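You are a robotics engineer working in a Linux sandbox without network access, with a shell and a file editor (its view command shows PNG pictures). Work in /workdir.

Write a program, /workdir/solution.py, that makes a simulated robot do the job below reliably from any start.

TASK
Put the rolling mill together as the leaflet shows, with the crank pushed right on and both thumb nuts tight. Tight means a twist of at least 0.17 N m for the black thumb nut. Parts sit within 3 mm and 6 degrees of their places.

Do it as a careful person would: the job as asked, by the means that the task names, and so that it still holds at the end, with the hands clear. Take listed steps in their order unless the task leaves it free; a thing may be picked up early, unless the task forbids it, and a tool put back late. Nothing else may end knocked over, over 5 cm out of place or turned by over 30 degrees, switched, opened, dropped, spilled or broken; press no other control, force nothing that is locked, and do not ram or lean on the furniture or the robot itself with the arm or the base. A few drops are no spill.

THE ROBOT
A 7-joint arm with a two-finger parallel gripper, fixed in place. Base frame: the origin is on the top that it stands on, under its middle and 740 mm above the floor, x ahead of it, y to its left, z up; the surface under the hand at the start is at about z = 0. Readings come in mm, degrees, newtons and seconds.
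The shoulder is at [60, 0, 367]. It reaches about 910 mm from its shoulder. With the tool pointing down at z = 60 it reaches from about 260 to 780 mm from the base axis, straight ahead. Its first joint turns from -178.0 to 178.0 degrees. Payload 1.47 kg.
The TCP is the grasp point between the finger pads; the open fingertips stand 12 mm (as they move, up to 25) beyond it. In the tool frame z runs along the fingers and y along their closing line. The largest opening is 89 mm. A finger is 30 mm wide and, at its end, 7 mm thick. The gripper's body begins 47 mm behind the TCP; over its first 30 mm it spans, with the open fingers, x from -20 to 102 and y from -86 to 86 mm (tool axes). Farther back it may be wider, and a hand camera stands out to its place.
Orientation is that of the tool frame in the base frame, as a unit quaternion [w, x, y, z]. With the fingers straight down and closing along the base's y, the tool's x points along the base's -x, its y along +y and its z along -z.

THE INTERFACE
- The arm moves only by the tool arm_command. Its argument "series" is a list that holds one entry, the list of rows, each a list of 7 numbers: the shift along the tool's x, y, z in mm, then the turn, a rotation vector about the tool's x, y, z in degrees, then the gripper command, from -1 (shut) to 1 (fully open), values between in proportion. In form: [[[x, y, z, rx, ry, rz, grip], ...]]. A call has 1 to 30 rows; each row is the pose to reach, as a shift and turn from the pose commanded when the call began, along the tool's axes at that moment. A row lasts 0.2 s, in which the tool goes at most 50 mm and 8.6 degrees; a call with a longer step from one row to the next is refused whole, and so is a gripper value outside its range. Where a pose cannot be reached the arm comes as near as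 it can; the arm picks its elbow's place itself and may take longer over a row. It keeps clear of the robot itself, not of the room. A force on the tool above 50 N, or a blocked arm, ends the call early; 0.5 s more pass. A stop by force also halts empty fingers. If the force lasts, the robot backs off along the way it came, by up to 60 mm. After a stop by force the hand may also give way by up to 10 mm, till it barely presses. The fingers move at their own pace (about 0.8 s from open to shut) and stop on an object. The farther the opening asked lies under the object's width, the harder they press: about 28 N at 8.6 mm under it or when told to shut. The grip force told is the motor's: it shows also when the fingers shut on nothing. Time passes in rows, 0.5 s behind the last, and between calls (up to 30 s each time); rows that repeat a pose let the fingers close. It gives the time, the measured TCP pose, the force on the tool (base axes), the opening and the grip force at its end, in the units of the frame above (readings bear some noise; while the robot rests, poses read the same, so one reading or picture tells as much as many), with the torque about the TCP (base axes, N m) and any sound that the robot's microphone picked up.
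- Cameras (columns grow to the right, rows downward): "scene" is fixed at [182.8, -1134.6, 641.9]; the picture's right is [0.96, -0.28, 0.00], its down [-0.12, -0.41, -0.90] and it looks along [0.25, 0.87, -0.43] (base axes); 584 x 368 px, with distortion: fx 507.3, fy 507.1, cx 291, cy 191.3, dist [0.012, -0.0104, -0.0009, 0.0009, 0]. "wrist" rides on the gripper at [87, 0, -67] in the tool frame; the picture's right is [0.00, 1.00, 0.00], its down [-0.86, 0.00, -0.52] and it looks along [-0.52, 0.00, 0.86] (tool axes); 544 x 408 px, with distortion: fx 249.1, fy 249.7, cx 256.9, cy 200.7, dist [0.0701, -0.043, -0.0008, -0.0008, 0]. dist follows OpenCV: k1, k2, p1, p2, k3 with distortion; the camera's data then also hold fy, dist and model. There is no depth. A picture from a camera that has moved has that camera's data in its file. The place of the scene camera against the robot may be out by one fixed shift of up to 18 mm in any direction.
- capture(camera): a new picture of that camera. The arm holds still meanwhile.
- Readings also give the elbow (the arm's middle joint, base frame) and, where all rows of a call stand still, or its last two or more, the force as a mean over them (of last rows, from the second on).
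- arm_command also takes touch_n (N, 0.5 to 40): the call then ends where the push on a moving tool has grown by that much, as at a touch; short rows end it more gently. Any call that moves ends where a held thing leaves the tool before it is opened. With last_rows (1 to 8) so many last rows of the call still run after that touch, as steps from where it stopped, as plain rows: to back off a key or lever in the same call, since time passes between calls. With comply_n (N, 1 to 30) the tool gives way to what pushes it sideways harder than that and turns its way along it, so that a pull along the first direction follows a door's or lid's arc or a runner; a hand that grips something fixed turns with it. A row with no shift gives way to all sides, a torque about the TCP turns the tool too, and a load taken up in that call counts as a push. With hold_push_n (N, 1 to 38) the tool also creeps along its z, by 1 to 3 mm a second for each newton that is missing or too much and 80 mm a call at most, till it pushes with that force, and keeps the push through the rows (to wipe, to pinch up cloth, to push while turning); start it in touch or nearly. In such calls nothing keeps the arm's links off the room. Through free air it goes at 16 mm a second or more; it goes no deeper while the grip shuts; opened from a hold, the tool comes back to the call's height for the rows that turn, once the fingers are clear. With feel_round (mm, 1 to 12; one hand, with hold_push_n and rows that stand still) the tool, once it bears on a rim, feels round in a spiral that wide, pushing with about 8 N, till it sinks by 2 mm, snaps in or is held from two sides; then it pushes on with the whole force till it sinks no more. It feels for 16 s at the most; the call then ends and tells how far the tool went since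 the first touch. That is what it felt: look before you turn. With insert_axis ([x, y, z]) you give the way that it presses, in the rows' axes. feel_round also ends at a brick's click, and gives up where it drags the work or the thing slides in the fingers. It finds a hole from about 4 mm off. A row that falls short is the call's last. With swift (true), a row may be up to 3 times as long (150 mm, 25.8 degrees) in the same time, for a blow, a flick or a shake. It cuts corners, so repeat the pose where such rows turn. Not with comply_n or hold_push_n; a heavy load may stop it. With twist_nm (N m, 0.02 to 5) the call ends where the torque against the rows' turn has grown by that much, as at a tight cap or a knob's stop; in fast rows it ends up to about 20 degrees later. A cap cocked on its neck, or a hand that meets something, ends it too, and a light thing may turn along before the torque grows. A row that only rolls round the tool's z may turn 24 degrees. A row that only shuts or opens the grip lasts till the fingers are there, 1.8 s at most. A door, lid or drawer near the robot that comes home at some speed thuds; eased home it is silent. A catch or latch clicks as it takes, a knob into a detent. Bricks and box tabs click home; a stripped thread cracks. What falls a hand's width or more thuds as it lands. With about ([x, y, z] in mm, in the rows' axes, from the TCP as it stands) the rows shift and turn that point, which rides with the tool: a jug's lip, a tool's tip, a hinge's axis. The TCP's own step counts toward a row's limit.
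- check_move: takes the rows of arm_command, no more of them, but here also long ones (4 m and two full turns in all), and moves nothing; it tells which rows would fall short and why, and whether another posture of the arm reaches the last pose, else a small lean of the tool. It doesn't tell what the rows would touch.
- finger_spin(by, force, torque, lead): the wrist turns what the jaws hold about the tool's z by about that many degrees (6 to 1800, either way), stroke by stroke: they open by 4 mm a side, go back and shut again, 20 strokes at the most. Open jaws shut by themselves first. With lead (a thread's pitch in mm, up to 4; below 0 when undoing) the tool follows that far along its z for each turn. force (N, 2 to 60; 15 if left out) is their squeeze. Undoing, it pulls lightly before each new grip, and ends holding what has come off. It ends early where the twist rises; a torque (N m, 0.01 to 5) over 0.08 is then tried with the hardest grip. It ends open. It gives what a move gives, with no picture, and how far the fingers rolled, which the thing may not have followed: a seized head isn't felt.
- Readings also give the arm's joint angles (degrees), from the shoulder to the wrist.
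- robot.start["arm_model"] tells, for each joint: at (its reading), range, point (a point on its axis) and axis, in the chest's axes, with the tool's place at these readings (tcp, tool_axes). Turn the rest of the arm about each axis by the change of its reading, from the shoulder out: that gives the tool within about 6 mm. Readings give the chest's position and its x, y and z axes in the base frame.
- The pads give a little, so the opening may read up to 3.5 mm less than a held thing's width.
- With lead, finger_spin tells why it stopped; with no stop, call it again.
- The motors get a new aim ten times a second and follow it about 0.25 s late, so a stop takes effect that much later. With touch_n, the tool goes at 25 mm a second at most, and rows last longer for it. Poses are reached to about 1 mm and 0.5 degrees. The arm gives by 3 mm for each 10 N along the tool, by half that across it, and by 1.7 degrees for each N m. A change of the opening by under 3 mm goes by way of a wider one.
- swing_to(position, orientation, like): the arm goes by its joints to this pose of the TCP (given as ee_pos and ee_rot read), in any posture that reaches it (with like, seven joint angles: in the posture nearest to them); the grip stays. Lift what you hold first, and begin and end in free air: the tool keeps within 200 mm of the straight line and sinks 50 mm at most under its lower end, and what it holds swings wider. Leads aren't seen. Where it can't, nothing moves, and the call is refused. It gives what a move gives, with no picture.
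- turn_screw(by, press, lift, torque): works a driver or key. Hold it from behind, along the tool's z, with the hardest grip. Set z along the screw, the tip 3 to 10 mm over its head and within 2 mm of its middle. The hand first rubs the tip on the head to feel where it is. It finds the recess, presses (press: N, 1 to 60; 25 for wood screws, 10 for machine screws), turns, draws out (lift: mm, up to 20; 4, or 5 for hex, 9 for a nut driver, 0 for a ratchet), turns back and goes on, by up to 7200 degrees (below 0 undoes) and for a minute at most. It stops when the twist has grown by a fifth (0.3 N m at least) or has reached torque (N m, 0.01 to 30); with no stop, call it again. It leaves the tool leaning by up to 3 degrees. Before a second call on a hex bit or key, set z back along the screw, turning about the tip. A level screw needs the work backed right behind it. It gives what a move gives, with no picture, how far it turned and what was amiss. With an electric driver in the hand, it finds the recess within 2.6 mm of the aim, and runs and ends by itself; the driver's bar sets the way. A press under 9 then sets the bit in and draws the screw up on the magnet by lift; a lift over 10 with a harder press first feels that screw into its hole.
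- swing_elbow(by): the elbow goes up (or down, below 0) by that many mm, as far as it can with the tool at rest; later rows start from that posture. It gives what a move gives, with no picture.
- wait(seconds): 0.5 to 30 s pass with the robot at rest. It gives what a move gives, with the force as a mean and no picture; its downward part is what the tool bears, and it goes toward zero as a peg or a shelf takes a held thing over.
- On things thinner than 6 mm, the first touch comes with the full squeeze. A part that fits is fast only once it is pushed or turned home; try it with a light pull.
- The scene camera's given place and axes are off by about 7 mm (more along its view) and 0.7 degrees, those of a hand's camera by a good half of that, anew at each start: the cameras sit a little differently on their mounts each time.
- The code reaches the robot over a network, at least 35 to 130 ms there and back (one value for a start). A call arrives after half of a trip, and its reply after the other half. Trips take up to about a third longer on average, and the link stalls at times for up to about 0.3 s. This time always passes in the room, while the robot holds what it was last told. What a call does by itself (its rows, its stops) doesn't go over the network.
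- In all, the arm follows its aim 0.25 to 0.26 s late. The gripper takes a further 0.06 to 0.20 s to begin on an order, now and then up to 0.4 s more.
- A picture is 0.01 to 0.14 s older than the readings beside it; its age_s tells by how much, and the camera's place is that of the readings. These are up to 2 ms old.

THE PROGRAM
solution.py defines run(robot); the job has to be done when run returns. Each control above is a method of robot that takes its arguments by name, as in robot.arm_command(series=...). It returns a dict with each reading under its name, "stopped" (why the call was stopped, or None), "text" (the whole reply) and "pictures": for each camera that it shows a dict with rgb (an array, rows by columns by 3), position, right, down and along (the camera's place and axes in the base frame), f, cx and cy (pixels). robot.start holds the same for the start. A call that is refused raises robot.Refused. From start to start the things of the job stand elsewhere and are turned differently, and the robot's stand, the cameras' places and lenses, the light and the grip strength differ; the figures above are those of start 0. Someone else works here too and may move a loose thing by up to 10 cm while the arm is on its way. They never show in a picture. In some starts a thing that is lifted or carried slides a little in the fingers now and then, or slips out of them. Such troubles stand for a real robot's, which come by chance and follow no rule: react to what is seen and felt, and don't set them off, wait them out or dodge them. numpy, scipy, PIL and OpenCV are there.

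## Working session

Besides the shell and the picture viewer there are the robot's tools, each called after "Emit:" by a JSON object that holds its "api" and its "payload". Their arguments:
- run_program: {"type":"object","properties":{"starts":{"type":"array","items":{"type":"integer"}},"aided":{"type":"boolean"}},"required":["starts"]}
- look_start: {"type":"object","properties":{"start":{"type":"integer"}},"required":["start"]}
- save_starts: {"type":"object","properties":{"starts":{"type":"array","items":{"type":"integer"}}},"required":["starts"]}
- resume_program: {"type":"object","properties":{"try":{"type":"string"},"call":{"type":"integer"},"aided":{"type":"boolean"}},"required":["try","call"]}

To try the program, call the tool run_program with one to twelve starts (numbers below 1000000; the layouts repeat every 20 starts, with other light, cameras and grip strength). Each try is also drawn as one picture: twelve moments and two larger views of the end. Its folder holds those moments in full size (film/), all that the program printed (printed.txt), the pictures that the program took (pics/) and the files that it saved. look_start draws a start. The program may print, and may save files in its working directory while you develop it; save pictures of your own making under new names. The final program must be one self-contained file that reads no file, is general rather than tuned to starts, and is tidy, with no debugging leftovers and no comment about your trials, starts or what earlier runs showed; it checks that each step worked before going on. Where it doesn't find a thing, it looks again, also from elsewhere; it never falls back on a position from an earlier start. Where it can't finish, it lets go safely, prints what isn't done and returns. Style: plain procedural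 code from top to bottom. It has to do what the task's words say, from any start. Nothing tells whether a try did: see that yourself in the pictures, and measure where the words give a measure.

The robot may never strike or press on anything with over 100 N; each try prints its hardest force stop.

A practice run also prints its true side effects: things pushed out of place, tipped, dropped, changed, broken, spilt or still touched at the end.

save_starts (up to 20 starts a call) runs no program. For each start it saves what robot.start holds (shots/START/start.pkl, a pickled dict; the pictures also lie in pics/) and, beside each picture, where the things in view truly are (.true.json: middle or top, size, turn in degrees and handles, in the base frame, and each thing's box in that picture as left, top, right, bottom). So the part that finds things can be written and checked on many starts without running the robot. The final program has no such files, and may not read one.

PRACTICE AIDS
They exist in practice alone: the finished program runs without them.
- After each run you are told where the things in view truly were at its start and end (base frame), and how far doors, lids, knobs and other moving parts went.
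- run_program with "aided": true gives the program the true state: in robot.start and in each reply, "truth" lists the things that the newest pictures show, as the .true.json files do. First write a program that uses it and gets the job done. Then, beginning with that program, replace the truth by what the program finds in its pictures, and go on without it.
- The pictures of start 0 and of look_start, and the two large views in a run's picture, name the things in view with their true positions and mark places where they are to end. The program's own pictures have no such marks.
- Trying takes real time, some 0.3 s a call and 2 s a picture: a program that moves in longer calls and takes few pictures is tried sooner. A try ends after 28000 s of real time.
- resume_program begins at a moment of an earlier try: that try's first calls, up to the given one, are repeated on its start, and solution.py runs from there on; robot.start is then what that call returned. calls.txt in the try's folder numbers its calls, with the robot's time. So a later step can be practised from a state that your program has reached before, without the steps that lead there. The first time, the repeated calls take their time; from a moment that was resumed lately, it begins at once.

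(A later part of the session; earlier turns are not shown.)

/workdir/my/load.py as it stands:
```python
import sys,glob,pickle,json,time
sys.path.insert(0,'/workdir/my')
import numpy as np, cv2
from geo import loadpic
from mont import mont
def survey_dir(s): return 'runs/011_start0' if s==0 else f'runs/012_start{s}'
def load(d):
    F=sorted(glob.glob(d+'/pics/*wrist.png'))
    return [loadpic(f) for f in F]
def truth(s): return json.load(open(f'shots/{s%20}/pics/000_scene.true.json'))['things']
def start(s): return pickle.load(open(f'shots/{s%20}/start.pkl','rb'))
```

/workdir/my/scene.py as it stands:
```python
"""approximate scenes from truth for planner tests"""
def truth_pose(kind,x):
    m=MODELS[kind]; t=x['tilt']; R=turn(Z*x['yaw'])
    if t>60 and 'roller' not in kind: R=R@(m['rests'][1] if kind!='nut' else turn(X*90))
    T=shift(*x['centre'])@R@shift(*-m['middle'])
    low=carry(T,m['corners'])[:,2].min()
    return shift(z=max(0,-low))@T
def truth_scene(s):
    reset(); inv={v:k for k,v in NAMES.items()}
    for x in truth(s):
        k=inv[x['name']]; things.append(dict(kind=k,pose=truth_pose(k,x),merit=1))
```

Emit:
{"api": "run_program", "payload": {"starts": [160,161,162,163,164,165,166,167]}}

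```text
start 160: the program ran to its end; ended at 1184 s after 521 calls; force stops 0; side effects: none; picture: runs/044_start160/film.png
truly, at the start (base frame, mm): rolling mill frame middle [527.0, 38.0, 74.0], turned 48.0 degrees; bronze bearing block middle [308.0, -263.0, 24.0], turned -111.0 degrees; bronze bearing block middle [267.0, -351.0, 16.0], turned -9.0 degrees; bronze bearing block middle [424.0, 161.0, 16.0], turned -18.0 degrees; bronze bearing block middle [425.0, -71.0, 24.0], turned -41.0 degrees; long shaft roller middle [243.0, -50.0, 28.0], turned 46.0 degrees; steel pressure block middle [381.0, -180.0, 14.0], turned -39.0 degrees; grooved roller middle [280.0, -105.0, 28.0], turned 46.0 degrees; steel pressure block middle [336.0, 26.0, 14.0], turned 155.0 degrees; yellow gear guard middle [412.0, 77.0, 9.0], turned -15.0 degrees; mill top plate middle [525.0, 234.0, 26.0], turned 135.0 degrees; brass adjusting gear middle [646.0, 136.0, 21.0], turned 45.0 degrees; brass adjusting gear middle [706.0, 196.0, 21.0], turned 45.0 degrees; red adjusting handle middle [763.0, 405.0, 12.0], turned 142.0 degrees; rolling mill crank middle [768.0, 258.0, 37.0], turned 21.0 degrees; black thumb nut middle [638.0, -5.0, 8.0], turned -97.0 degrees
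truly, at the end (base frame, mm): rolling mill frame middle [527.0, 38.0, 74.0], turned 48.0 degrees; long shaft roller middle [542.0, 55.0, 66.0], turned 49.0 degrees; steel pressure block middle [510.0, 19.0, 118.0], turned -132.0 degrees; yellow gear guard middle [495.0, 3.0, 66.0], turned 47.0 degrees; mill top plate middle [537.0, 50.0, 138.0], turned -132.0 degrees; brass adjusting gear middle [564.0, 80.0, 141.0], turned 33.0 degrees; brass adjusting gear middle [511.0, 21.0, 141.0], turned 19.0 degrees; red adjusting handle middle [537.0, 51.0, 162.0], turned -132.0 degrees; rolling mill crank middle [587.0, 106.0, 47.0], turned 48.0 degrees; black thumb nut middle [540.0, -7.0, 143.0], turned -83.0 degrees; black thumb nut middle [534.0, 106.0, 143.0], turned 103.0 degrees; rolling mill leaflet middle [307.0, 255.0, 133.0], turned 43.0 degrees; roller board middle [309.0, -124.0, 15.0], turned 46.0 degrees; gear board middle [677.0, 224.0, 40.0], turned 45.0 degrees

start 161: the program ran to its end; ended at 1164 s after 535 calls; force stops 0; side effects: none; picture: runs/044_start161/film.png
truly, at the start (base frame, mm): rolling mill frame middle [414.0, 136.0, 74.0], turned -42.0 degrees; bronze bearing block middle [498.0, 1.0, 16.0], turned 22.0 degrees; bronze bearing block middle [335.0, -276.0, 19.0], turned 134.0 degrees; bronze bearing block middle [533.0, 164.0, 16.0], turned -22.0 degrees; bronze bearing block middle [472.0, 267.0, 16.0], turned 40.0 degrees; long shaft roller middle [254.0, 5.0, 28.0], turned 45.0 degrees; steel pressure block middle [652.0, 46.0, 6.0], turned 56.0 degrees; grooved roller middle [290.0, -51.0, 28.0], turned 45.0 degrees; steel pressure block middle [610.0, 138.0, 6.0], turned -179.0 degrees;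 yellow gear guard middle [369.0, -156.0, 62.0], turned -42.0 degrees; mill top plate middle [583.0, 289.0, 28.0], turned 119.0 degrees; brass adjusting gear middle [666.0, 226.0, 21.0], turned 44.0 degrees; brass adjusting gear middle [727.0, 286.0, 21.0], turned 44.0 degrees; red adjusting handle middle [782.0, 144.0, 26.0], turned -161.0 degrees; rolling mill crank middle [704.0, 475.0, 37.0], turned 168.0 degrees; black thumb nut middle [740.0, 203.0, 16.0], turned 73.0 degrees
truly, at the end (base frame, mm): rolling mill frame middle [414.0, 136.0, 74.0], turned -42.0 degrees; bronze bearing block middle [395.0, 153.0, 97.0], turned 138.0 degrees; bronze bearing block middle [454.0, 99.0, 97.0], turned 138.0 degrees; bronze bearing block middle [455.0, 100.0, 66.0], turned 138.0 degrees; bronze bearing block middle [395.0, 153.0, 66.0], turned 138.0 degrees; long shaft roller middle [431.0, 121.0, 66.0], turned -41.0 degrees; steel pressure block middle [454.0, 99.0, 118.0], turned 138.0 degrees; grooved roller middle [421.0, 129.0, 97.0], turned -42.0 degrees; steel pressure block middle [395.0, 153.0, 118.0], turned 138.0 degrees; mill top plate middle [425.0, 126.0, 138.0], turned -42.0 degrees; brass adjusting gear middle [395.0, 153.0, 141.0], turned 108.0 degrees; brass adjusting gear middle [456.0, 99.0, 141.0], turned -72.0 degrees; red adjusting handle middle [425.0, 126.0, 162.0], turned 139.0 degrees; rolling mill crank middle [483.0, 76.0, 47.0], turned -42.0 degrees; black thumb nut middle [369.0, 123.0, 143.0], turned -13.0 degrees; black thumb nut middle [482.0, 129.0, 143.0], turned 180.0 degrees
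pressure block: it slipped in the fingers or out of them
guard: it slipped in the fingers or out of them
gear: it slipped in the fingers or out of them

start 162: the program ran to its end; ended at 955 s after 428 calls; force stops 0; side effects: none; picture: runs/044_start162/film.png
truly, at the start (base frame, mm): rolling mill frame middle [525.0, 56.0, 74.0], turned 48.0 degrees; bronze bearing block middle [586.0, -72.0, 16.0], turned -81.0 degrees; bronze bearing block middle [312.0, -230.0, 24.0], turned -97.0 degrees; bronze bearing block middle [398.0, -286.0, 24.0], turned -84.0 degrees; bronze bearing block middle [680.0, 73.0, 16.0], turned 156.0 degrees; long shaft roller middle [325.0, -66.0, 28.0], turned 45.0 degrees; steel pressure block middle [675.0, -7.0, 6.0], turned -172.0 degrees; grooved roller middle [361.0, -122.0, 28.0], turned 45.0 degrees; steel pressure block middle [220.0, -275.0, 6.0], turned 14.0 degrees; yellow gear guard middle [447.0, 125.0, 54.0], turned 129.0 degrees; mill top plate middle [639.0, 204.0, 28.0], turned -45.0 degrees; brass adjusting gear middle [729.0, 153.0, 21.0], turned 45.0 degrees; brass adjusting gear middle [790.0, 212.0, 21.0], turned 45.0 degrees; red adjusting handle middle [658.0, 365.0, 26.0], turned 129.0 degrees; rolling mill crank middle [844.0, 239.0, 37.0], turned 118.0 degrees; black thumb nut middle [764.0, 71.0, 16.0], turned -162.0 degrees
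truly, at the end (base frame, mm): rolling mill frame middle [525.0, 55.0, 74.0], turned 48.0 degrees; bronze bearing block middle [562.0, 97.0, 97.0], turned 48.0 degrees; bronze bearing block middle [561.0, 96.0, 66.0], turned 48.0 degrees; long shaft roller middle [540.0, 72.0, 66.0], turned 48.0 degrees; steel pressure block middle [508.0, 37.0, 118.0], turned -132.0 degrees; grooved roller middle [532.0, 63.0, 97.0], turned 48.0 degrees; steel pressure block middle [561.0, 96.0, 118.0], turned 48.0 degrees; yellow gear guard middle [493.0, 21.0, 66.0], turned 48.0 degrees; mill top plate middle [534.0, 66.0, 138.0], turned 48.0 degrees; brass adjusting gear middle [508.0, 37.0, 141.0], turned 18.0 degrees; brass adjusting gear middle [561.0, 95.0, 141.0], turned -57.0 degrees; red adjusting handle middle [534.0, 67.0, 162.0], turned -132.0 degrees; rolling mill crank middle [586.0, 124.0, 47.0], turned 48.0 degrees; black thumb nut middle [532.0, 123.0, 143.0], turned -158.0 degrees; black thumb nut middle [538.0, 10.0, 143.0], turned 128.0 degrees; rolling mill leaflet middle [356.0, 247.0, 133.0], turned 44.0 degrees
bearing: the fingers met something
gear: it slipped in the fingers or out of them

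start 163: the program ran to its end; ended at 985 s after 437 calls; force stops 0; side effects: none; picture: runs/044_start163/film.png
truly, at the start (base frame, mm): rolling mill frame middle [513.0, 50.0, 74.0], turned 52.0 degrees; bronze bearing block middle [400.0, -374.0, 16.0], turned 31.0 degrees; bronze bearing block middle [339.0, -322.0, 24.0], turned -152.0 degrees; bronze bearing block middle [302.0, -255.0, 24.0], turned -158.0 degrees; bronze bearing block middle [512.0, -195.0, 24.0], turned -2.0 degrees; long shaft roller middle [289.0, -101.0, 28.0], turned 45.0 degrees; steel pressure block middle [478.0, -265.0, 12.0], turned -78.0 degrees; grooved roller middle [325.0, -157.0, 28.0], turned 45.0 degrees; steel pressure block middle [301.0, -396.0, 6.0], turned 117.0 degrees; yellow gear guard middle [542.0, -93.0, 54.0], turned -121.0 degrees; mill top plate middle [824.0, 271.0, 20.0], turned -153.0 degrees; brass adjusting gear middle [697.0, 110.0, 21.0], turned 45.0 degrees; brass adjusting gear middle [757.0, 170.0, 21.0], turned 45.0 degrees; red adjusting handle middle [652.0, -16.0, 26.0], turned 50.0 degrees; rolling mill crank middle [697.0, 424.0, 23.0], turned -73.0 degrees; black thumb nut middle [670.0, 46.0, 8.0], turned 125.0 degrees
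truly, at the end (base frame, mm): rolling mill frame middle [513.0, 50.0, 74.0], turned 52.0 degrees; bronze bearing block middle [498.0, 30.0, 97.0], turned 52.0 degrees; bronze bearing block middle [498.0, 30.0, 66.0], turned -128.0 degrees; bronze bearing block middle [547.0, 93.0, 97.0], turned -128.0 degrees; bronze bearing block middle [547.0, 93.0, 66.0], turned 52.0 degrees; long shaft roller middle [527.0, 67.0, 66.0], turned 52.0 degrees; steel pressure block middle [546.0, 94.0, 118.0], turned -128.0 degrees; grooved roller middle [520.0, 57.0, 97.0], turned 52.0 degrees; steel pressure block middle [498.0, 30.0, 118.0], turned 52.0 degrees; yellow gear guard middle [485.0, 12.0, 66.0], turned 53.0 degrees; mill top plate middle [522.0, 61.0, 138.0], turned -127.0 degrees; brass adjusting gear middle [499.0, 30.0, 141.0], turned 23.0 degrees; brass adjusting gear middle [547.0, 93.0, 141.0], turned 23.0 degrees; red adjusting handle middle [522.0, 61.0, 162.0], turned 52.0 degrees; rolling mill crank middle [569.0, 122.0, 47.0], turned 52.0 degrees; black thumb nut middle [530.0, 6.0, 143.0], turned 20.0 degrees
the frame isn't clearly seen

start 164: the program ran to its end; ended at 997 s after 428 calls; force stops 0; side effects: none; picture: runs/044_start164/film.png
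truly, at the start (base frame, mm): rolling mill frame middle [586.0, 13.0, 74.0], turned -27.0 degrees; bronze bearing block middle [381.0, 70.0, 16.0], turned 77.0 degrees; bronze bearing block middle [234.0, -250.0, 24.0], turned -174.0 degrees; bronze bearing block middle [284.0, -181.0, 24.0], turned -9.0 degrees; bronze bearing block middle [431.0, 115.0, 16.0], turned 99.0 degrees; long shaft roller middle [242.0, -61.0, 28.0], turned 43.0 degrees; steel pressure block middle [551.0, -121.0, 6.0], turned 146.0 degrees; grooved roller middle [276.0, -118.0, 28.0], turned 43.0 degrees; steel pressure block middle [412.0, -202.0, 14.0], turned 93.0 degrees; yellow gear guard middle [361.0, -352.0, 54.0], turned 155.0 degrees; mill top plate middle [599.0, 239.0, 28.0], turned 45.0 degrees; brass adjusting gear middle [661.0, 145.0, 21.0], turned 45.0 degrees; brass adjusting gear middle [721.0, 205.0, 21.0], turned 45.0 degrees; red adjusting handle middle [483.0, 165.0, 12.0], turned 154.0 degrees; rolling mill crank middle [646.0, 357.0, 37.0], turned 108.0 degrees; black thumb nut middle [766.0, 74.0, 8.0], turned 119.0 degrees
truly, at the end (base frame, mm): rolling mill frame middle [586.0, 13.0, 74.0], turned -27.0 degrees; bronze bearing block middle [564.0, 25.0, 97.0], turned -27.0 degrees; bronze bearing block middle [635.0, -11.0, 97.0], turned -27.0 degrees; bronze bearing block middle [564.0, 25.0, 66.0], turned 153.0 degrees; bronze bearing block middle [635.0, -11.0, 66.0], turned 153.0 degrees; long shaft roller middle [607.0, 3.0, 66.0], turned -26.0 degrees; grooved roller middle [595.0, 10.0, 97.0], turned -27.0 degrees; steel pressure block middle [635.0, -11.0, 118.0], turned 153.0 degrees; yellow gear guard middle [543.0, 35.0, 66.0], turned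 -27.0 degrees; mill top plate middle [600.0, 7.0, 138.0], turned -26.0 degrees; brass adjusting gear middle [636.0, -11.0, 141.0], turned -41.0 degrees; brass adjusting gear middle [564.0, 24.0, 141.0], turned -41.0 degrees; red adjusting handle middle [600.0, 6.0, 162.0], turned -27.0 degrees; rolling mill crank middle [668.0, -27.0, 47.0], turned -27.0 degrees; black thumb nut middle [654.0, 24.0, 143.0], turned 135.0 degrees; black thumb nut middle [546.0, -11.0, 143.0], turned 12.0 degrees
bearing: the grasp missed
handle: the grasp missed

start 165: the program ran to its end; ended at 999 s after 456 calls; force stops 0; side effects: none; picture: runs/044_start165/film.png
truly, at the start (base frame, mm): rolling mill frame middle [518.0, -30.0, 74.0], turned 64.0 degrees; bronze bearing block middle [447.0, -161.0, 20.0], turned -80.0 degrees; bronze bearing block middle [158.0, -225.0, 24.0], turned -61.0 degrees; bronze bearing block middle [238.0, -236.0, 24.0], turned -69.0 degrees; bronze bearing block middle [274.0, -342.0, 21.0], turned -145.0 degrees; long shaft roller middle [178.0, -76.0, 28.0], turned 45.0 degrees; steel pressure block middle [382.0, -238.0, 11.0], turned -97.0 degrees; grooved roller middle [214.0, -132.0, 28.0], turned 45.0 degrees; steel pressure block middle [325.0, -198.0, 14.0], turned -169.0 degrees; yellow gear guard middle [261.0, 52.0, 13.0], turned -160.0 degrees; mill top plate middle [405.0, 112.0, 12.0], turned 136.0 degrees; brass adjusting gear middle [577.0, 154.0, 21.0], turned 35.0 degrees; brass adjusting gear middle [647.0, 203.0, 21.0], turned 35.0 degrees; red adjusting handle middle [650.0, 408.0, 34.0], turned 56.0 degrees; rolling mill crank middle [669.0, 317.0, 37.0], turned -168.0 degrees; black thumb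 nut middle [666.0, 91.0, 16.0], turned -9.0 degrees
truly, at the end (base frame, mm): rolling mill frame middle [518.0, -30.0, 74.0], turned 64.0 degrees; bronze bearing block middle [543.0, 18.0, 97.0], turned -116.0 degrees; bronze bearing block middle [542.0, 19.0, 66.0], turned 64.0 degrees; bronze bearing block middle [506.0, -53.0, 66.0], turned -116.0 degrees; bronze bearing block middle [508.0, -52.0, 97.0], turned -116.0 degrees; long shaft roller middle [528.0, -10.0, 66.0], turned 64.0 degrees; steel pressure block middle [542.0, 19.0, 118.0], turned -116.0 degrees; grooved roller middle [523.0, -22.0, 97.0], turned 64.0 degrees; steel pressure block middle [507.0, -53.0, 118.0], turned -116.0 degrees; mill top plate middle [525.0, -17.0, 138.0], turned -116.0 degrees; brass adjusting gear middle [507.0, -52.0, 141.0], turned 19.0 degrees; brass adjusting gear middle [543.0, 20.0, 141.0], turned 34.0 degrees; red adjusting handle middle [525.0, -17.0, 162.0], turned 64.0 degrees; rolling mill crank middle [558.0, 52.0, 47.0], turned 64.0 degrees; black thumb nut middle [507.0, 37.0, 143.0], turned -50.0 degrees; black thumb nut middle [543.0, -70.0, 143.0], turned -30.0 degrees
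long roller: it has turned in the fingers

start 166: the program ran to its end; ended at 979 s after 444 calls; force stops 0; side effects: none; picture: runs/044_start166/film.png
truly, at the start (base frame, mm): rolling mill frame middle [449.0, 122.0, 74.0], turned 50.0 degrees; bronze bearing block middle [484.0, -151.0, 16.0], turned -80.0 degrees; bronze bearing block middle [517.0, -36.0, 16.0], turned 116.0 degrees; bronze bearing block middle [612.0, 24.0, 16.0], turned -41.0 degrees; bronze bearing block middle [424.0, -206.0, 16.0], turned 22.0 degrees; long shaft roller middle [254.0, 5.0, 28.0], turned 45.0 degrees; steel pressure block middle [339.0, 69.0, 14.0], turned -59.0 degrees; grooved roller middle [290.0, -51.0, 28.0], turned 45.0 degrees; steel pressure block middle [488.0, 6.0, 6.0], turned 112.0 degrees; yellow gear guard middle [376.0, -262.0, 54.0], turned 150.0 degrees; mill top plate middle [630.0, 320.0, 28.0], turned 40.0 degrees; brass adjusting gear middle [683.0, 220.0, 21.0], turned 40.0 degrees; brass adjusting gear middle [748.0, 275.0, 21.0], turned 40.0 degrees; red adjusting handle middle [771.0, 126.0, 26.0], turned 151.0 degrees; rolling mill crank middle [721.0, 416.0, 37.0], turned -43.0 degrees; black thumb nut middle [574.0, 153.0, 8.0], turned 104.0 degrees
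truly, at the end (base frame, mm): rolling mill frame middle [449.0, 122.0, 74.0], turned 50.0 degrees; bronze bearing block middle [484.0, 163.0, 66.0], turned 50.0 degrees; bronze bearing block middle [484.0, 164.0, 97.0], turned -130.0 degrees; long shaft roller middle [464.0, 139.0, 66.0], turned 50.0 degrees; steel pressure block middle [484.0, 163.0, 118.0], turned 50.0 degrees; grooved roller middle [454.0, 130.0, 97.0], turned 50.0 degrees; steel pressure block middle [433.0, 102.0, 118.0], turned -130.0 degrees; yellow gear guard middle [417.0, 85.0, 66.0], turned 50.0 degrees; mill top plate middle [458.0, 134.0, 138.0], turned 50.0 degrees; brass adjusting gear middle [433.0, 103.0, 141.0], turned 20.0 degrees; brass adjusting gear middle [485.0, 164.0, 141.0], turned 20.0 degrees; red adjusting handle middle [458.0, 135.0, 162.0], turned -130.0 degrees; rolling mill crank middle [507.0, 192.0, 47.0], turned 51.0 degrees; black thumb nut middle [463.0, 77.0, 143.0], turned 125.0 degrees; black thumb nut middle [454.0, 190.0, 143.0], turned 179.0 degrees; rolling mill leaflet middle [290.0, 292.0, 133.0], turned 45.0 degrees
bearing: it slipped in the fingers or out of them

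start 167: the program ran to its end; ended at 1012 s after 459 calls; force stops 0; side effects: none; picture: runs/044_start167/film.png
truly, at the start (base frame, mm): rolling mill frame middle [566.0, -20.0, 74.0], turned 121.0 degrees; bronze bearing block middle [493.0, -280.0, 24.0], turned -44.0 degrees; bronze bearing block middle [421.0, -430.0, 16.0], turned 81.0 degrees; bronze bearing block middle [356.0, -454.0, 16.0], turned -36.0 degrees; bronze bearing block middle [423.0, -79.0, 24.0], turned 45.0 degrees; long shaft roller middle [320.0, -113.0, 28.0], turned 45.0 degrees; steel pressure block middle [713.0, -86.0, 6.0], turned 84.0 degrees; grooved roller middle [356.0, -168.0, 28.0], turned 45.0 degrees; steel pressure block middle [457.0, -244.0, 14.0], turned -54.0 degrees; yellow gear guard middle [252.0, -313.0, 54.0], turned 179.0 degrees; mill top plate middle [667.0, 141.0, 28.0], turned -103.0 degrees; brass adjusting gear middle [751.0, 71.0, 21.0], turned 44.0 degrees; brass adjusting gear middle [812.0, 130.0, 21.0], turned 44.0 degrees; red adjusting handle middle [784.0, 312.0, 34.0], turned -86.0 degrees; rolling mill crank middle [854.0, 223.0, 37.0], turned -90.0 degrees; black thumb nut middle [670.0, -131.0, 8.0], turned 4.0 degrees
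truly, at the end (base frame, mm): rolling mill frame middle [566.0, -20.0, 74.0], turned 121.0 degrees; bronze bearing block middle [539.0, 27.0, 66.0], turned 121.0 degrees; bronze bearing block middle [539.0, 27.0, 97.0], turned 121.0 degrees; long shaft roller middle [555.0, 0.0, 66.0], turned 121.0 degrees; steel pressure block middle [539.0, 28.0, 118.0], turned 121.0 degrees; grooved roller middle [563.0, -13.0, 97.0], turned 121.0 degrees; steel pressure block middle [579.0, -41.0, 118.0], turned -59.0 degrees; yellow gear guard middle [590.0, -62.0, 66.0], turned 121.0 degrees; mill top plate middle [559.0, -7.0, 138.0], turned 121.0 degrees; brass adjusting gear middle [579.0, -41.0, 141.0], turned 30.0 degrees; brass adjusting gear middle [539.0, 27.0, 141.0], turned 16.0 degrees; red adjusting handle middle [559.0, -7.0, 162.0], turned -59.0 degrees; rolling mill crank middle [519.0, 58.0, 47.0], turned 121.0 degrees; black thumb nut middle [613.0, -21.0, 143.0], turned 9.0 degrees; black thumb nut middle [504.0, 7.0, 143.0], turned 5.0 degrees; rolling mill leaflet middle [442.0, 253.0, 133.0], turned 36.0 degrees
bearing: it doesn't lie as it seemed to
```

```bash
cd /workdir; cp solution.py my/final_044.py; cmp solution.py runs/044_start160/solution.py && echo same; cat my/last.py; python3 my/last.py 044; for d in runs/044_*; do echo $d; grep -c finger_spin $d/calls.txt; cat $d/printed.txt; done; head -5 runs/044_start160/calls.txt; grep finger_spin runs/044_start160/calls.txt | cut -c1-250
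```

```text
same
import sys,glob,cv2,numpy as np
ims=[]
for d in sorted(glob.glob(f'runs/{sys.argv[1]}_*')):
    f=sorted(glob.glob(d+'/pics/*wrist.png'),key=lambda f:int(f.split('/')[-1].split('_')[0]))[-1]
    im=cv2.imread(f)[0:260,122:422]; im=((im/255.)**.7*255).astype(np.uint8)
    cv2.putText(im,d.split('start')[1],(3,15),0,.55,(0,255,0),2); ims.append(im)
while len(ims)%4: ims.append(ims[0]*0)
cv2.imwrite('my/t.png',np.vstack([np.hstack(ims[i:i+4]) for i in range(0,len(ims),4)]))
runs/044_start160
6
runs/044_start161
6
pressure block: it slipped in the fingers or out of them
guard: it slipped in the fingers or out of them
gear: it slipped in the fingers or out of them
runs/044_start162
5
bearing: the fingers met something
gear: it slipped in the fingers or out of them
runs/044_start163
6
the frame isn't clearly seen
runs/044_start164
6
bearing: the grasp missed
handle: the grasp missed
runs/044_start165
5
long roller: it has turned in the fingers
runs/044_start166
5
bearing: it slipped in the fingers or out of them
runs/044_start167
5
bearing: it doesn't lie as it seemed to
1 0.8 s arm_command
2 4.3 s swing_to
3 6.8 s swing_to
4 6.9 s capture
5 9.5 s swing_to
299 584.3 s finger_spin
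300 644.4 s finger_spin
301 675.7 s finger_spin
331 781.3 s finger_spin
332 841.1 s finger_spin
333 864.9 s finger_spin
```

View /workdir/my/t.png

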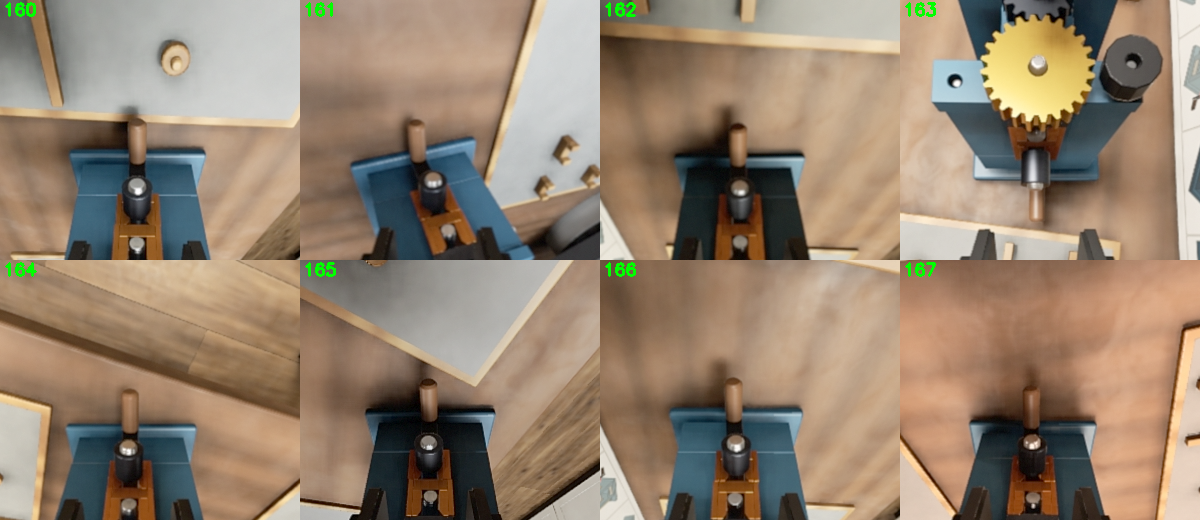

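```bash
cd /workdir; ls runs/044_start163/pics | head -70 | tr '\n' ' '; echo; cat runs/044_start163/pics/$(ls runs/044_start163/pics | grep wrist.json | sed -n 3p); echo; head -75 runs/044_start163/calls.txt | awk '{printf "%s:%s ",$1,$4}'; echo; cat my/dev.py | head -60; grep -n "^def snap" -A22 src/*.py | cut -c1-190; grep -n "^def find_frame" -A28 src/d_find.py
```

```text
000_scene.json 000_scene.png 000_wrist.json 000_wrist.png 005_wrist.json 005_wrist.png 007_wrist.json 007_wrist.png 009_wrist.json 009_wrist.png 012_wrist.json 012_wrist.png 014_wrist.json 014_wrist.png 016_wrist.json 016_wrist.png 018_wrist.json 018_wrist.png 021_wrist.json 021_wrist.png 025_wrist.json 025_wrist.png 027_wrist.json 027_wrist.png 030_wrist.json 030_wrist.png 034_wrist.json 034_wrist.png 041_wrist.json 041_wrist.png 043_wrist.json 043_wrist.png 045_wrist.json 045_wrist.png 048_wrist.json 048_wrist.png 050_wrist.json 050_wrist.png 052_wrist.json 052_wrist.png 055_wrist.json 055_wrist.png 057_wrist.json 057_wrist.png 061_wrist.json 061_wrist.png 063_wrist.json 063_wrist.png 066_wrist.json 066_wrist.png 068_wrist.json 068_wrist.png 071_wrist.json 071_wrist.png 073_wrist.json 073_wrist.png 076_wrist.json 076_wrist.png 080_wrist.json 080_wrist.png 086_wrist.json 086_wrist.png 091_wrist.json 091_wrist.png 097_wrist.json 097_wrist.png 103_wrist.json 103_wrist.png 109_wrist.json 109_wrist.png 
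{"position": [91.8, -379.1, 389.7], "right": [-0.3083, 0.9513, -0.0049], "down": [0.8114, 0.2656, 0.5207], "along": [0.4966, 0.1566, -0.8537], "f": 249.1, "cx": 256.9, "cy": 200.7, "fy": 249.7, "dist": [0.0701, -0.043, -0.0008, -0.0008, 0], "model": "radial", "age_s": 0.044}
1:arm_command 2:swing_to 3:swing_to 4:capture 5:swing_to 6:capture 7:swing_to 8:capture 9:swing_to 10:capture 11:swing_to 12:capture 13:swing_to 14:capture 15:swing_to 16:capture 17:swing_to 18:capture 19:swing_to 20:arm_command 21:capture 22:swing_to 23:capture 24:swing_to 25:capture 26:arm_command 27:swing_to 28:arm_command 29:capture 30:arm_command 31:swing_to 32:arm_command 33:swing_to 34:capture 35:swing_to 36:capture 37:swing_to 38:capture 39:swing_to 40:capture 41:swing_to 42:capture 43:swing_to 44:capture 45:swing_to 46:capture 47:swing_to 48:capture 49:swing_to 50:arm_command 51:capture 52:swing_to 53:capture 54:swing_to 55:capture 56:swing_to 57:capture 58:swing_to 59:capture 60:swing_to 61:capture 62:swing_to 63:capture 64:swing_to 65:swing_to 66:capture 67:arm_command 68:swing_to 69:swing_to 70:arm_command 71:capture 72:arm_command 73:arm_command 74:arm_command 75:capture 
exec(open('my/load.py').read())
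for f in('a_head','b_solid','c_parts','d_sight','d_match'): exec(open(f'src/{f}.py').read())
now['shoulder']=np.array([60,0,367.])
def overlay(kind,T,p,sc=3,pad=12,gam=.7,screens=()):
    pts,uv,_,_=outline(MODELS[kind],T,p,400,screens)
    if len(uv)==0: return np.zeros((9,9,3),np.uint8)
    a=np.maximum(uv.min(0)-pad,0).astype(int); b=(uv.max(0)+pad).astype(int)
    im=p['rgb'][a[1]:b[1],a[0]:b[0],::-1]
    if sc>20: sc=sc/max(im.shape)
    im=cv2.resize(((im/255.)**gam*255).astype(np.uint8),None,fx=sc,fy=sc,interpolation=cv2.INTER_CUBIC)
    for q in (uv-a+.5)*sc-.5: cv2.circle(im,(int(round(q[0])),int(round(q[1]))),1,(0,255,0),-1)
    return im
def calibrated(s):
    now['mount']=np.eye(4)
    P=[make_picture(p,88.8) for p in load(survey_dir(s))]; now['white']=white_of(P)
    tr=[x for x in truth(s) if 'frame' in x['name']][0]
    T=shift(*tr['centre'][:2])@turn(Z*tr['yaw'])@shift(14.6)
    refine('frame',T,best_views(P,np.array(tr['centre']),8),np.array([.1,.1,0,0,0,1.]),(4,3,2.5,1.5,1),calibrate=True)
    return P
def ortho(P,T,xr,yr,z,sc,n=3,grid=20):
    loc=np.stack(np.meshgrid(np.arange(xr[0],xr[1],1/sc),np.arange(yr[1],yr[0],-1/sc),[z*1.]),-1)[:,:,0]; W=carry(T,loc)
    acc=0;cnt=0
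    for p in P:
        uv=project(p,W); w=in_view(p,uv)*(300/np.linalg.norm(W-eye_of(p),axis=2))**n
        acc=acc+sample(p['rgb'],uv,cv2.INTER_CUBIC)*w[...,None];cnt=cnt+w
    im=(acc/(cnt[...,None]+1e-12))[...,::-1].astype(np.uint8); g=im.copy()
    for u in range(int(np.ceil(xr[0]/grid))*grid,xr[1],grid):
        x=int((u-xr[0])*sc); cv2.line(g,(x,0),(x,9999),(0,255,0),1); [cv2.putText(i,str(u),(x+1,10),0,.33,(255,255,255),1) for i in(im,g)]
    for v in range(int(np.ceil(yr[0]/grid))*grid,yr[1],grid):
        y=int((yr[1]-v)*sc); cv2.line(g,(0,y),(9999,y),(0,255,0),1); [cv2.putText(i,str(v),(1,y-1),0,.33,(255,255,255),1) for i in(im,g)]
    return cv2.addWeighted(im,.75,g,.25,0)
exec(open('src/d_find.py').read())
def log(*a): print('   ',*a)
NAMES={'frame':'rolling mill frame','plate':'mill top plate','guard':'yellow gear guard','gear':'brass adjusting gear','handle':'red adjusting handle','long roller':'long shaft roller','grooved roller':'grooved roller','crank':'rolling mill crank','bearing':'bronze bearing block','pressure block':'steel pressure block','nut':'black thumb nut'}
def report(found,tr,allofthem=False):
    used=set(); line=[]
    for t in found:
        c=centre_of(t); d,i=min((np.linalg.norm(c-x['centre']),i) for i,x in enumerate(tr)); x=tr[i]
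        tilt=angle_between(t['pose'][:3,2],Z)
        ok=d<8 and x['name']==NAMES[t['kind']]
        if ok: used.add(i)
        if ok and not t.get('spare') and d<3 and not allofthem: line.append(f"{t['kind'][:4]} {t['merit']:.2f}/{d:.1f}"); continue
        if t['merit']>.3 or ok or not t.get('spare'): print(f"   {'ok ' if ok else 'BAD'} {'spare' if t.get('spare') else ''} {t['kind']} {c.round()} m={t['merit']:.2f} e={t['edges']:.2f} p={t['paint']:.2f} c={t.get('coarse',0):.2f} tilt {tilt:.0f} | {x['name']} d={d:.1f} tilt {x['tilt']}")
    print('   '+' '.join(line))
    for i,x in enumerate(tr):
        if i not in used and 'frame' not in x['name']: print('   MISSED',x['name'],x['centre'],x['tilt'])
for f in open("my/pieces").read().split()[6:]: exec(open(f).read())
exec(open('my/mock.py').read())
STANDING=things[0]
def reset(): things[:]=[STANDING]
exec(open("my/scene.py").read())
def state(d,tag='0'):
    st=pickle.load(open(glob.glob(f'{d}/state_{tag}_*')[0],'rb')); now.update(st['now']); things[:]=st['things']; return st
def pics(d,n=99):
    return [make_picture(loadpic(f),88.8) for f in sorted(glob.glob(d+'/pics/*wrist.png'))[:n]]
src/f_look.py:5:def snap():
src/f_look.py-6-    """A new picture. The camera's place also shows the steady offset of the tool's readings."""
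src/f_look.py-7-    picture = make_picture(now["robot"].capture(camera="wrist")["pictures"]["wrist"], now["gap"])
src/f_look.py-8-    tool = picture["told"] @ inverse(LENS_ON_TOOL)
src/f_look.py-9-    now["bias"] = now["bias"] + 0.15 * (now["tool"] - tool)[:3, 3]
src/f_look.py-10-    now["tool"] = tool
src/f_look.py-11-    return picture
src/f_look.py-12-
src/f_look.py-13-
src/f_look.py-14-ARCS = [(370, -90, range(-72, 79, 25)), (580, 90, range(80, -71, -15))]
src/f_look.py-15-
src/f_look.py-16-
src/f_look.py-17-def sweep(radius, twist, azimuths):
src/f_look.py-18-    """Pictures of the table from an arc that passes above the leaflet."""
src/f_look.py-19-    pictures = []
src/f_look.py-20-    for azimuth in azimuths:
src/f_look.py-21-        pose = upright_tool(now["ahead"] + azimuth, radius, 322, twist)
src/f_look.py-22-        travel(pose, posture_at(pose))
src/f_look.py-23-        pictures.append(snap())
src/f_look.py-24-    return pictures
src/f_look.py-25-
src/f_look.py-26-
src/f_look.py-27-def look_at(target, distance, earlier=(), apart=70):
46:def find_frame(pictures):
47-    grid, votes = vote(pictures, (400, 100), 640, 70, 8)
48-    blue = ndimage.uniform_filter(votes[..., PAINTS.index("blue")] ** 2, 11)
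49-    place = grid[np.unravel_index(blue.argmax(), blue.shape)]
50-    views = best_views(pictures, place, 5)
51-    if blue.max() > 0.3 and views:
52-        pose = search("frame", place, views, [np.eye(4)], np.zeros(1), 28, 4)[0][1]
53-        return refine("frame", pose, views, ON_TABLE, (5, 3, 2, 1.5))
54-
55-
56-def plain_oblongs(pictures, length, width, count):
57-    """Poses of the best plain-coloured oblongs of that size on the table, clear of what is known."""
58-    grid, votes = vote(pictures, centre_of(known("frame")), 600, 12, 8)
59-    plain = votes[..., 0] * (np.maximum(np.abs(grid[..., 0]) - 170, np.abs(grid[..., 1] - 45) - 205) > 0)
60-    for thing in things:
61-        plain *= inside(thing, grid) < -10
62-    offsets = np.stack(np.meshgrid(*[np.arange(-280, 281, 8)] * 2, indexing="ij"), -1)
63-    yaws, merits = np.arange(0, 180, 3), []
64-    for yaw in yaws:
65-        out = (np.abs(offsets @ turn(Z * yaw)[:2, :2]) - (length / 2, width / 2)).max(-1)
66-        core, border = out < 0, (out >= 0) & (out < 30)
67-        merits.append(cv2.filter2D(plain, -1, core / core.sum() - 0.5 * border / border.sum(), borderType=cv2.BORDER_CONSTANT))
68-    merits = np.array(merits)
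69-    for _ in range(count):
70-        k, i, j = np.unravel_index(merits.argmax(), merits.shape)
71-        yield shift(*grid[i, j, :2]) @ turn(Z * yaws[k])
72-        merits[:, np.linalg.norm(grid - grid[i, j], axis=2) < 0.8 * width] = -1
73-
74-
```

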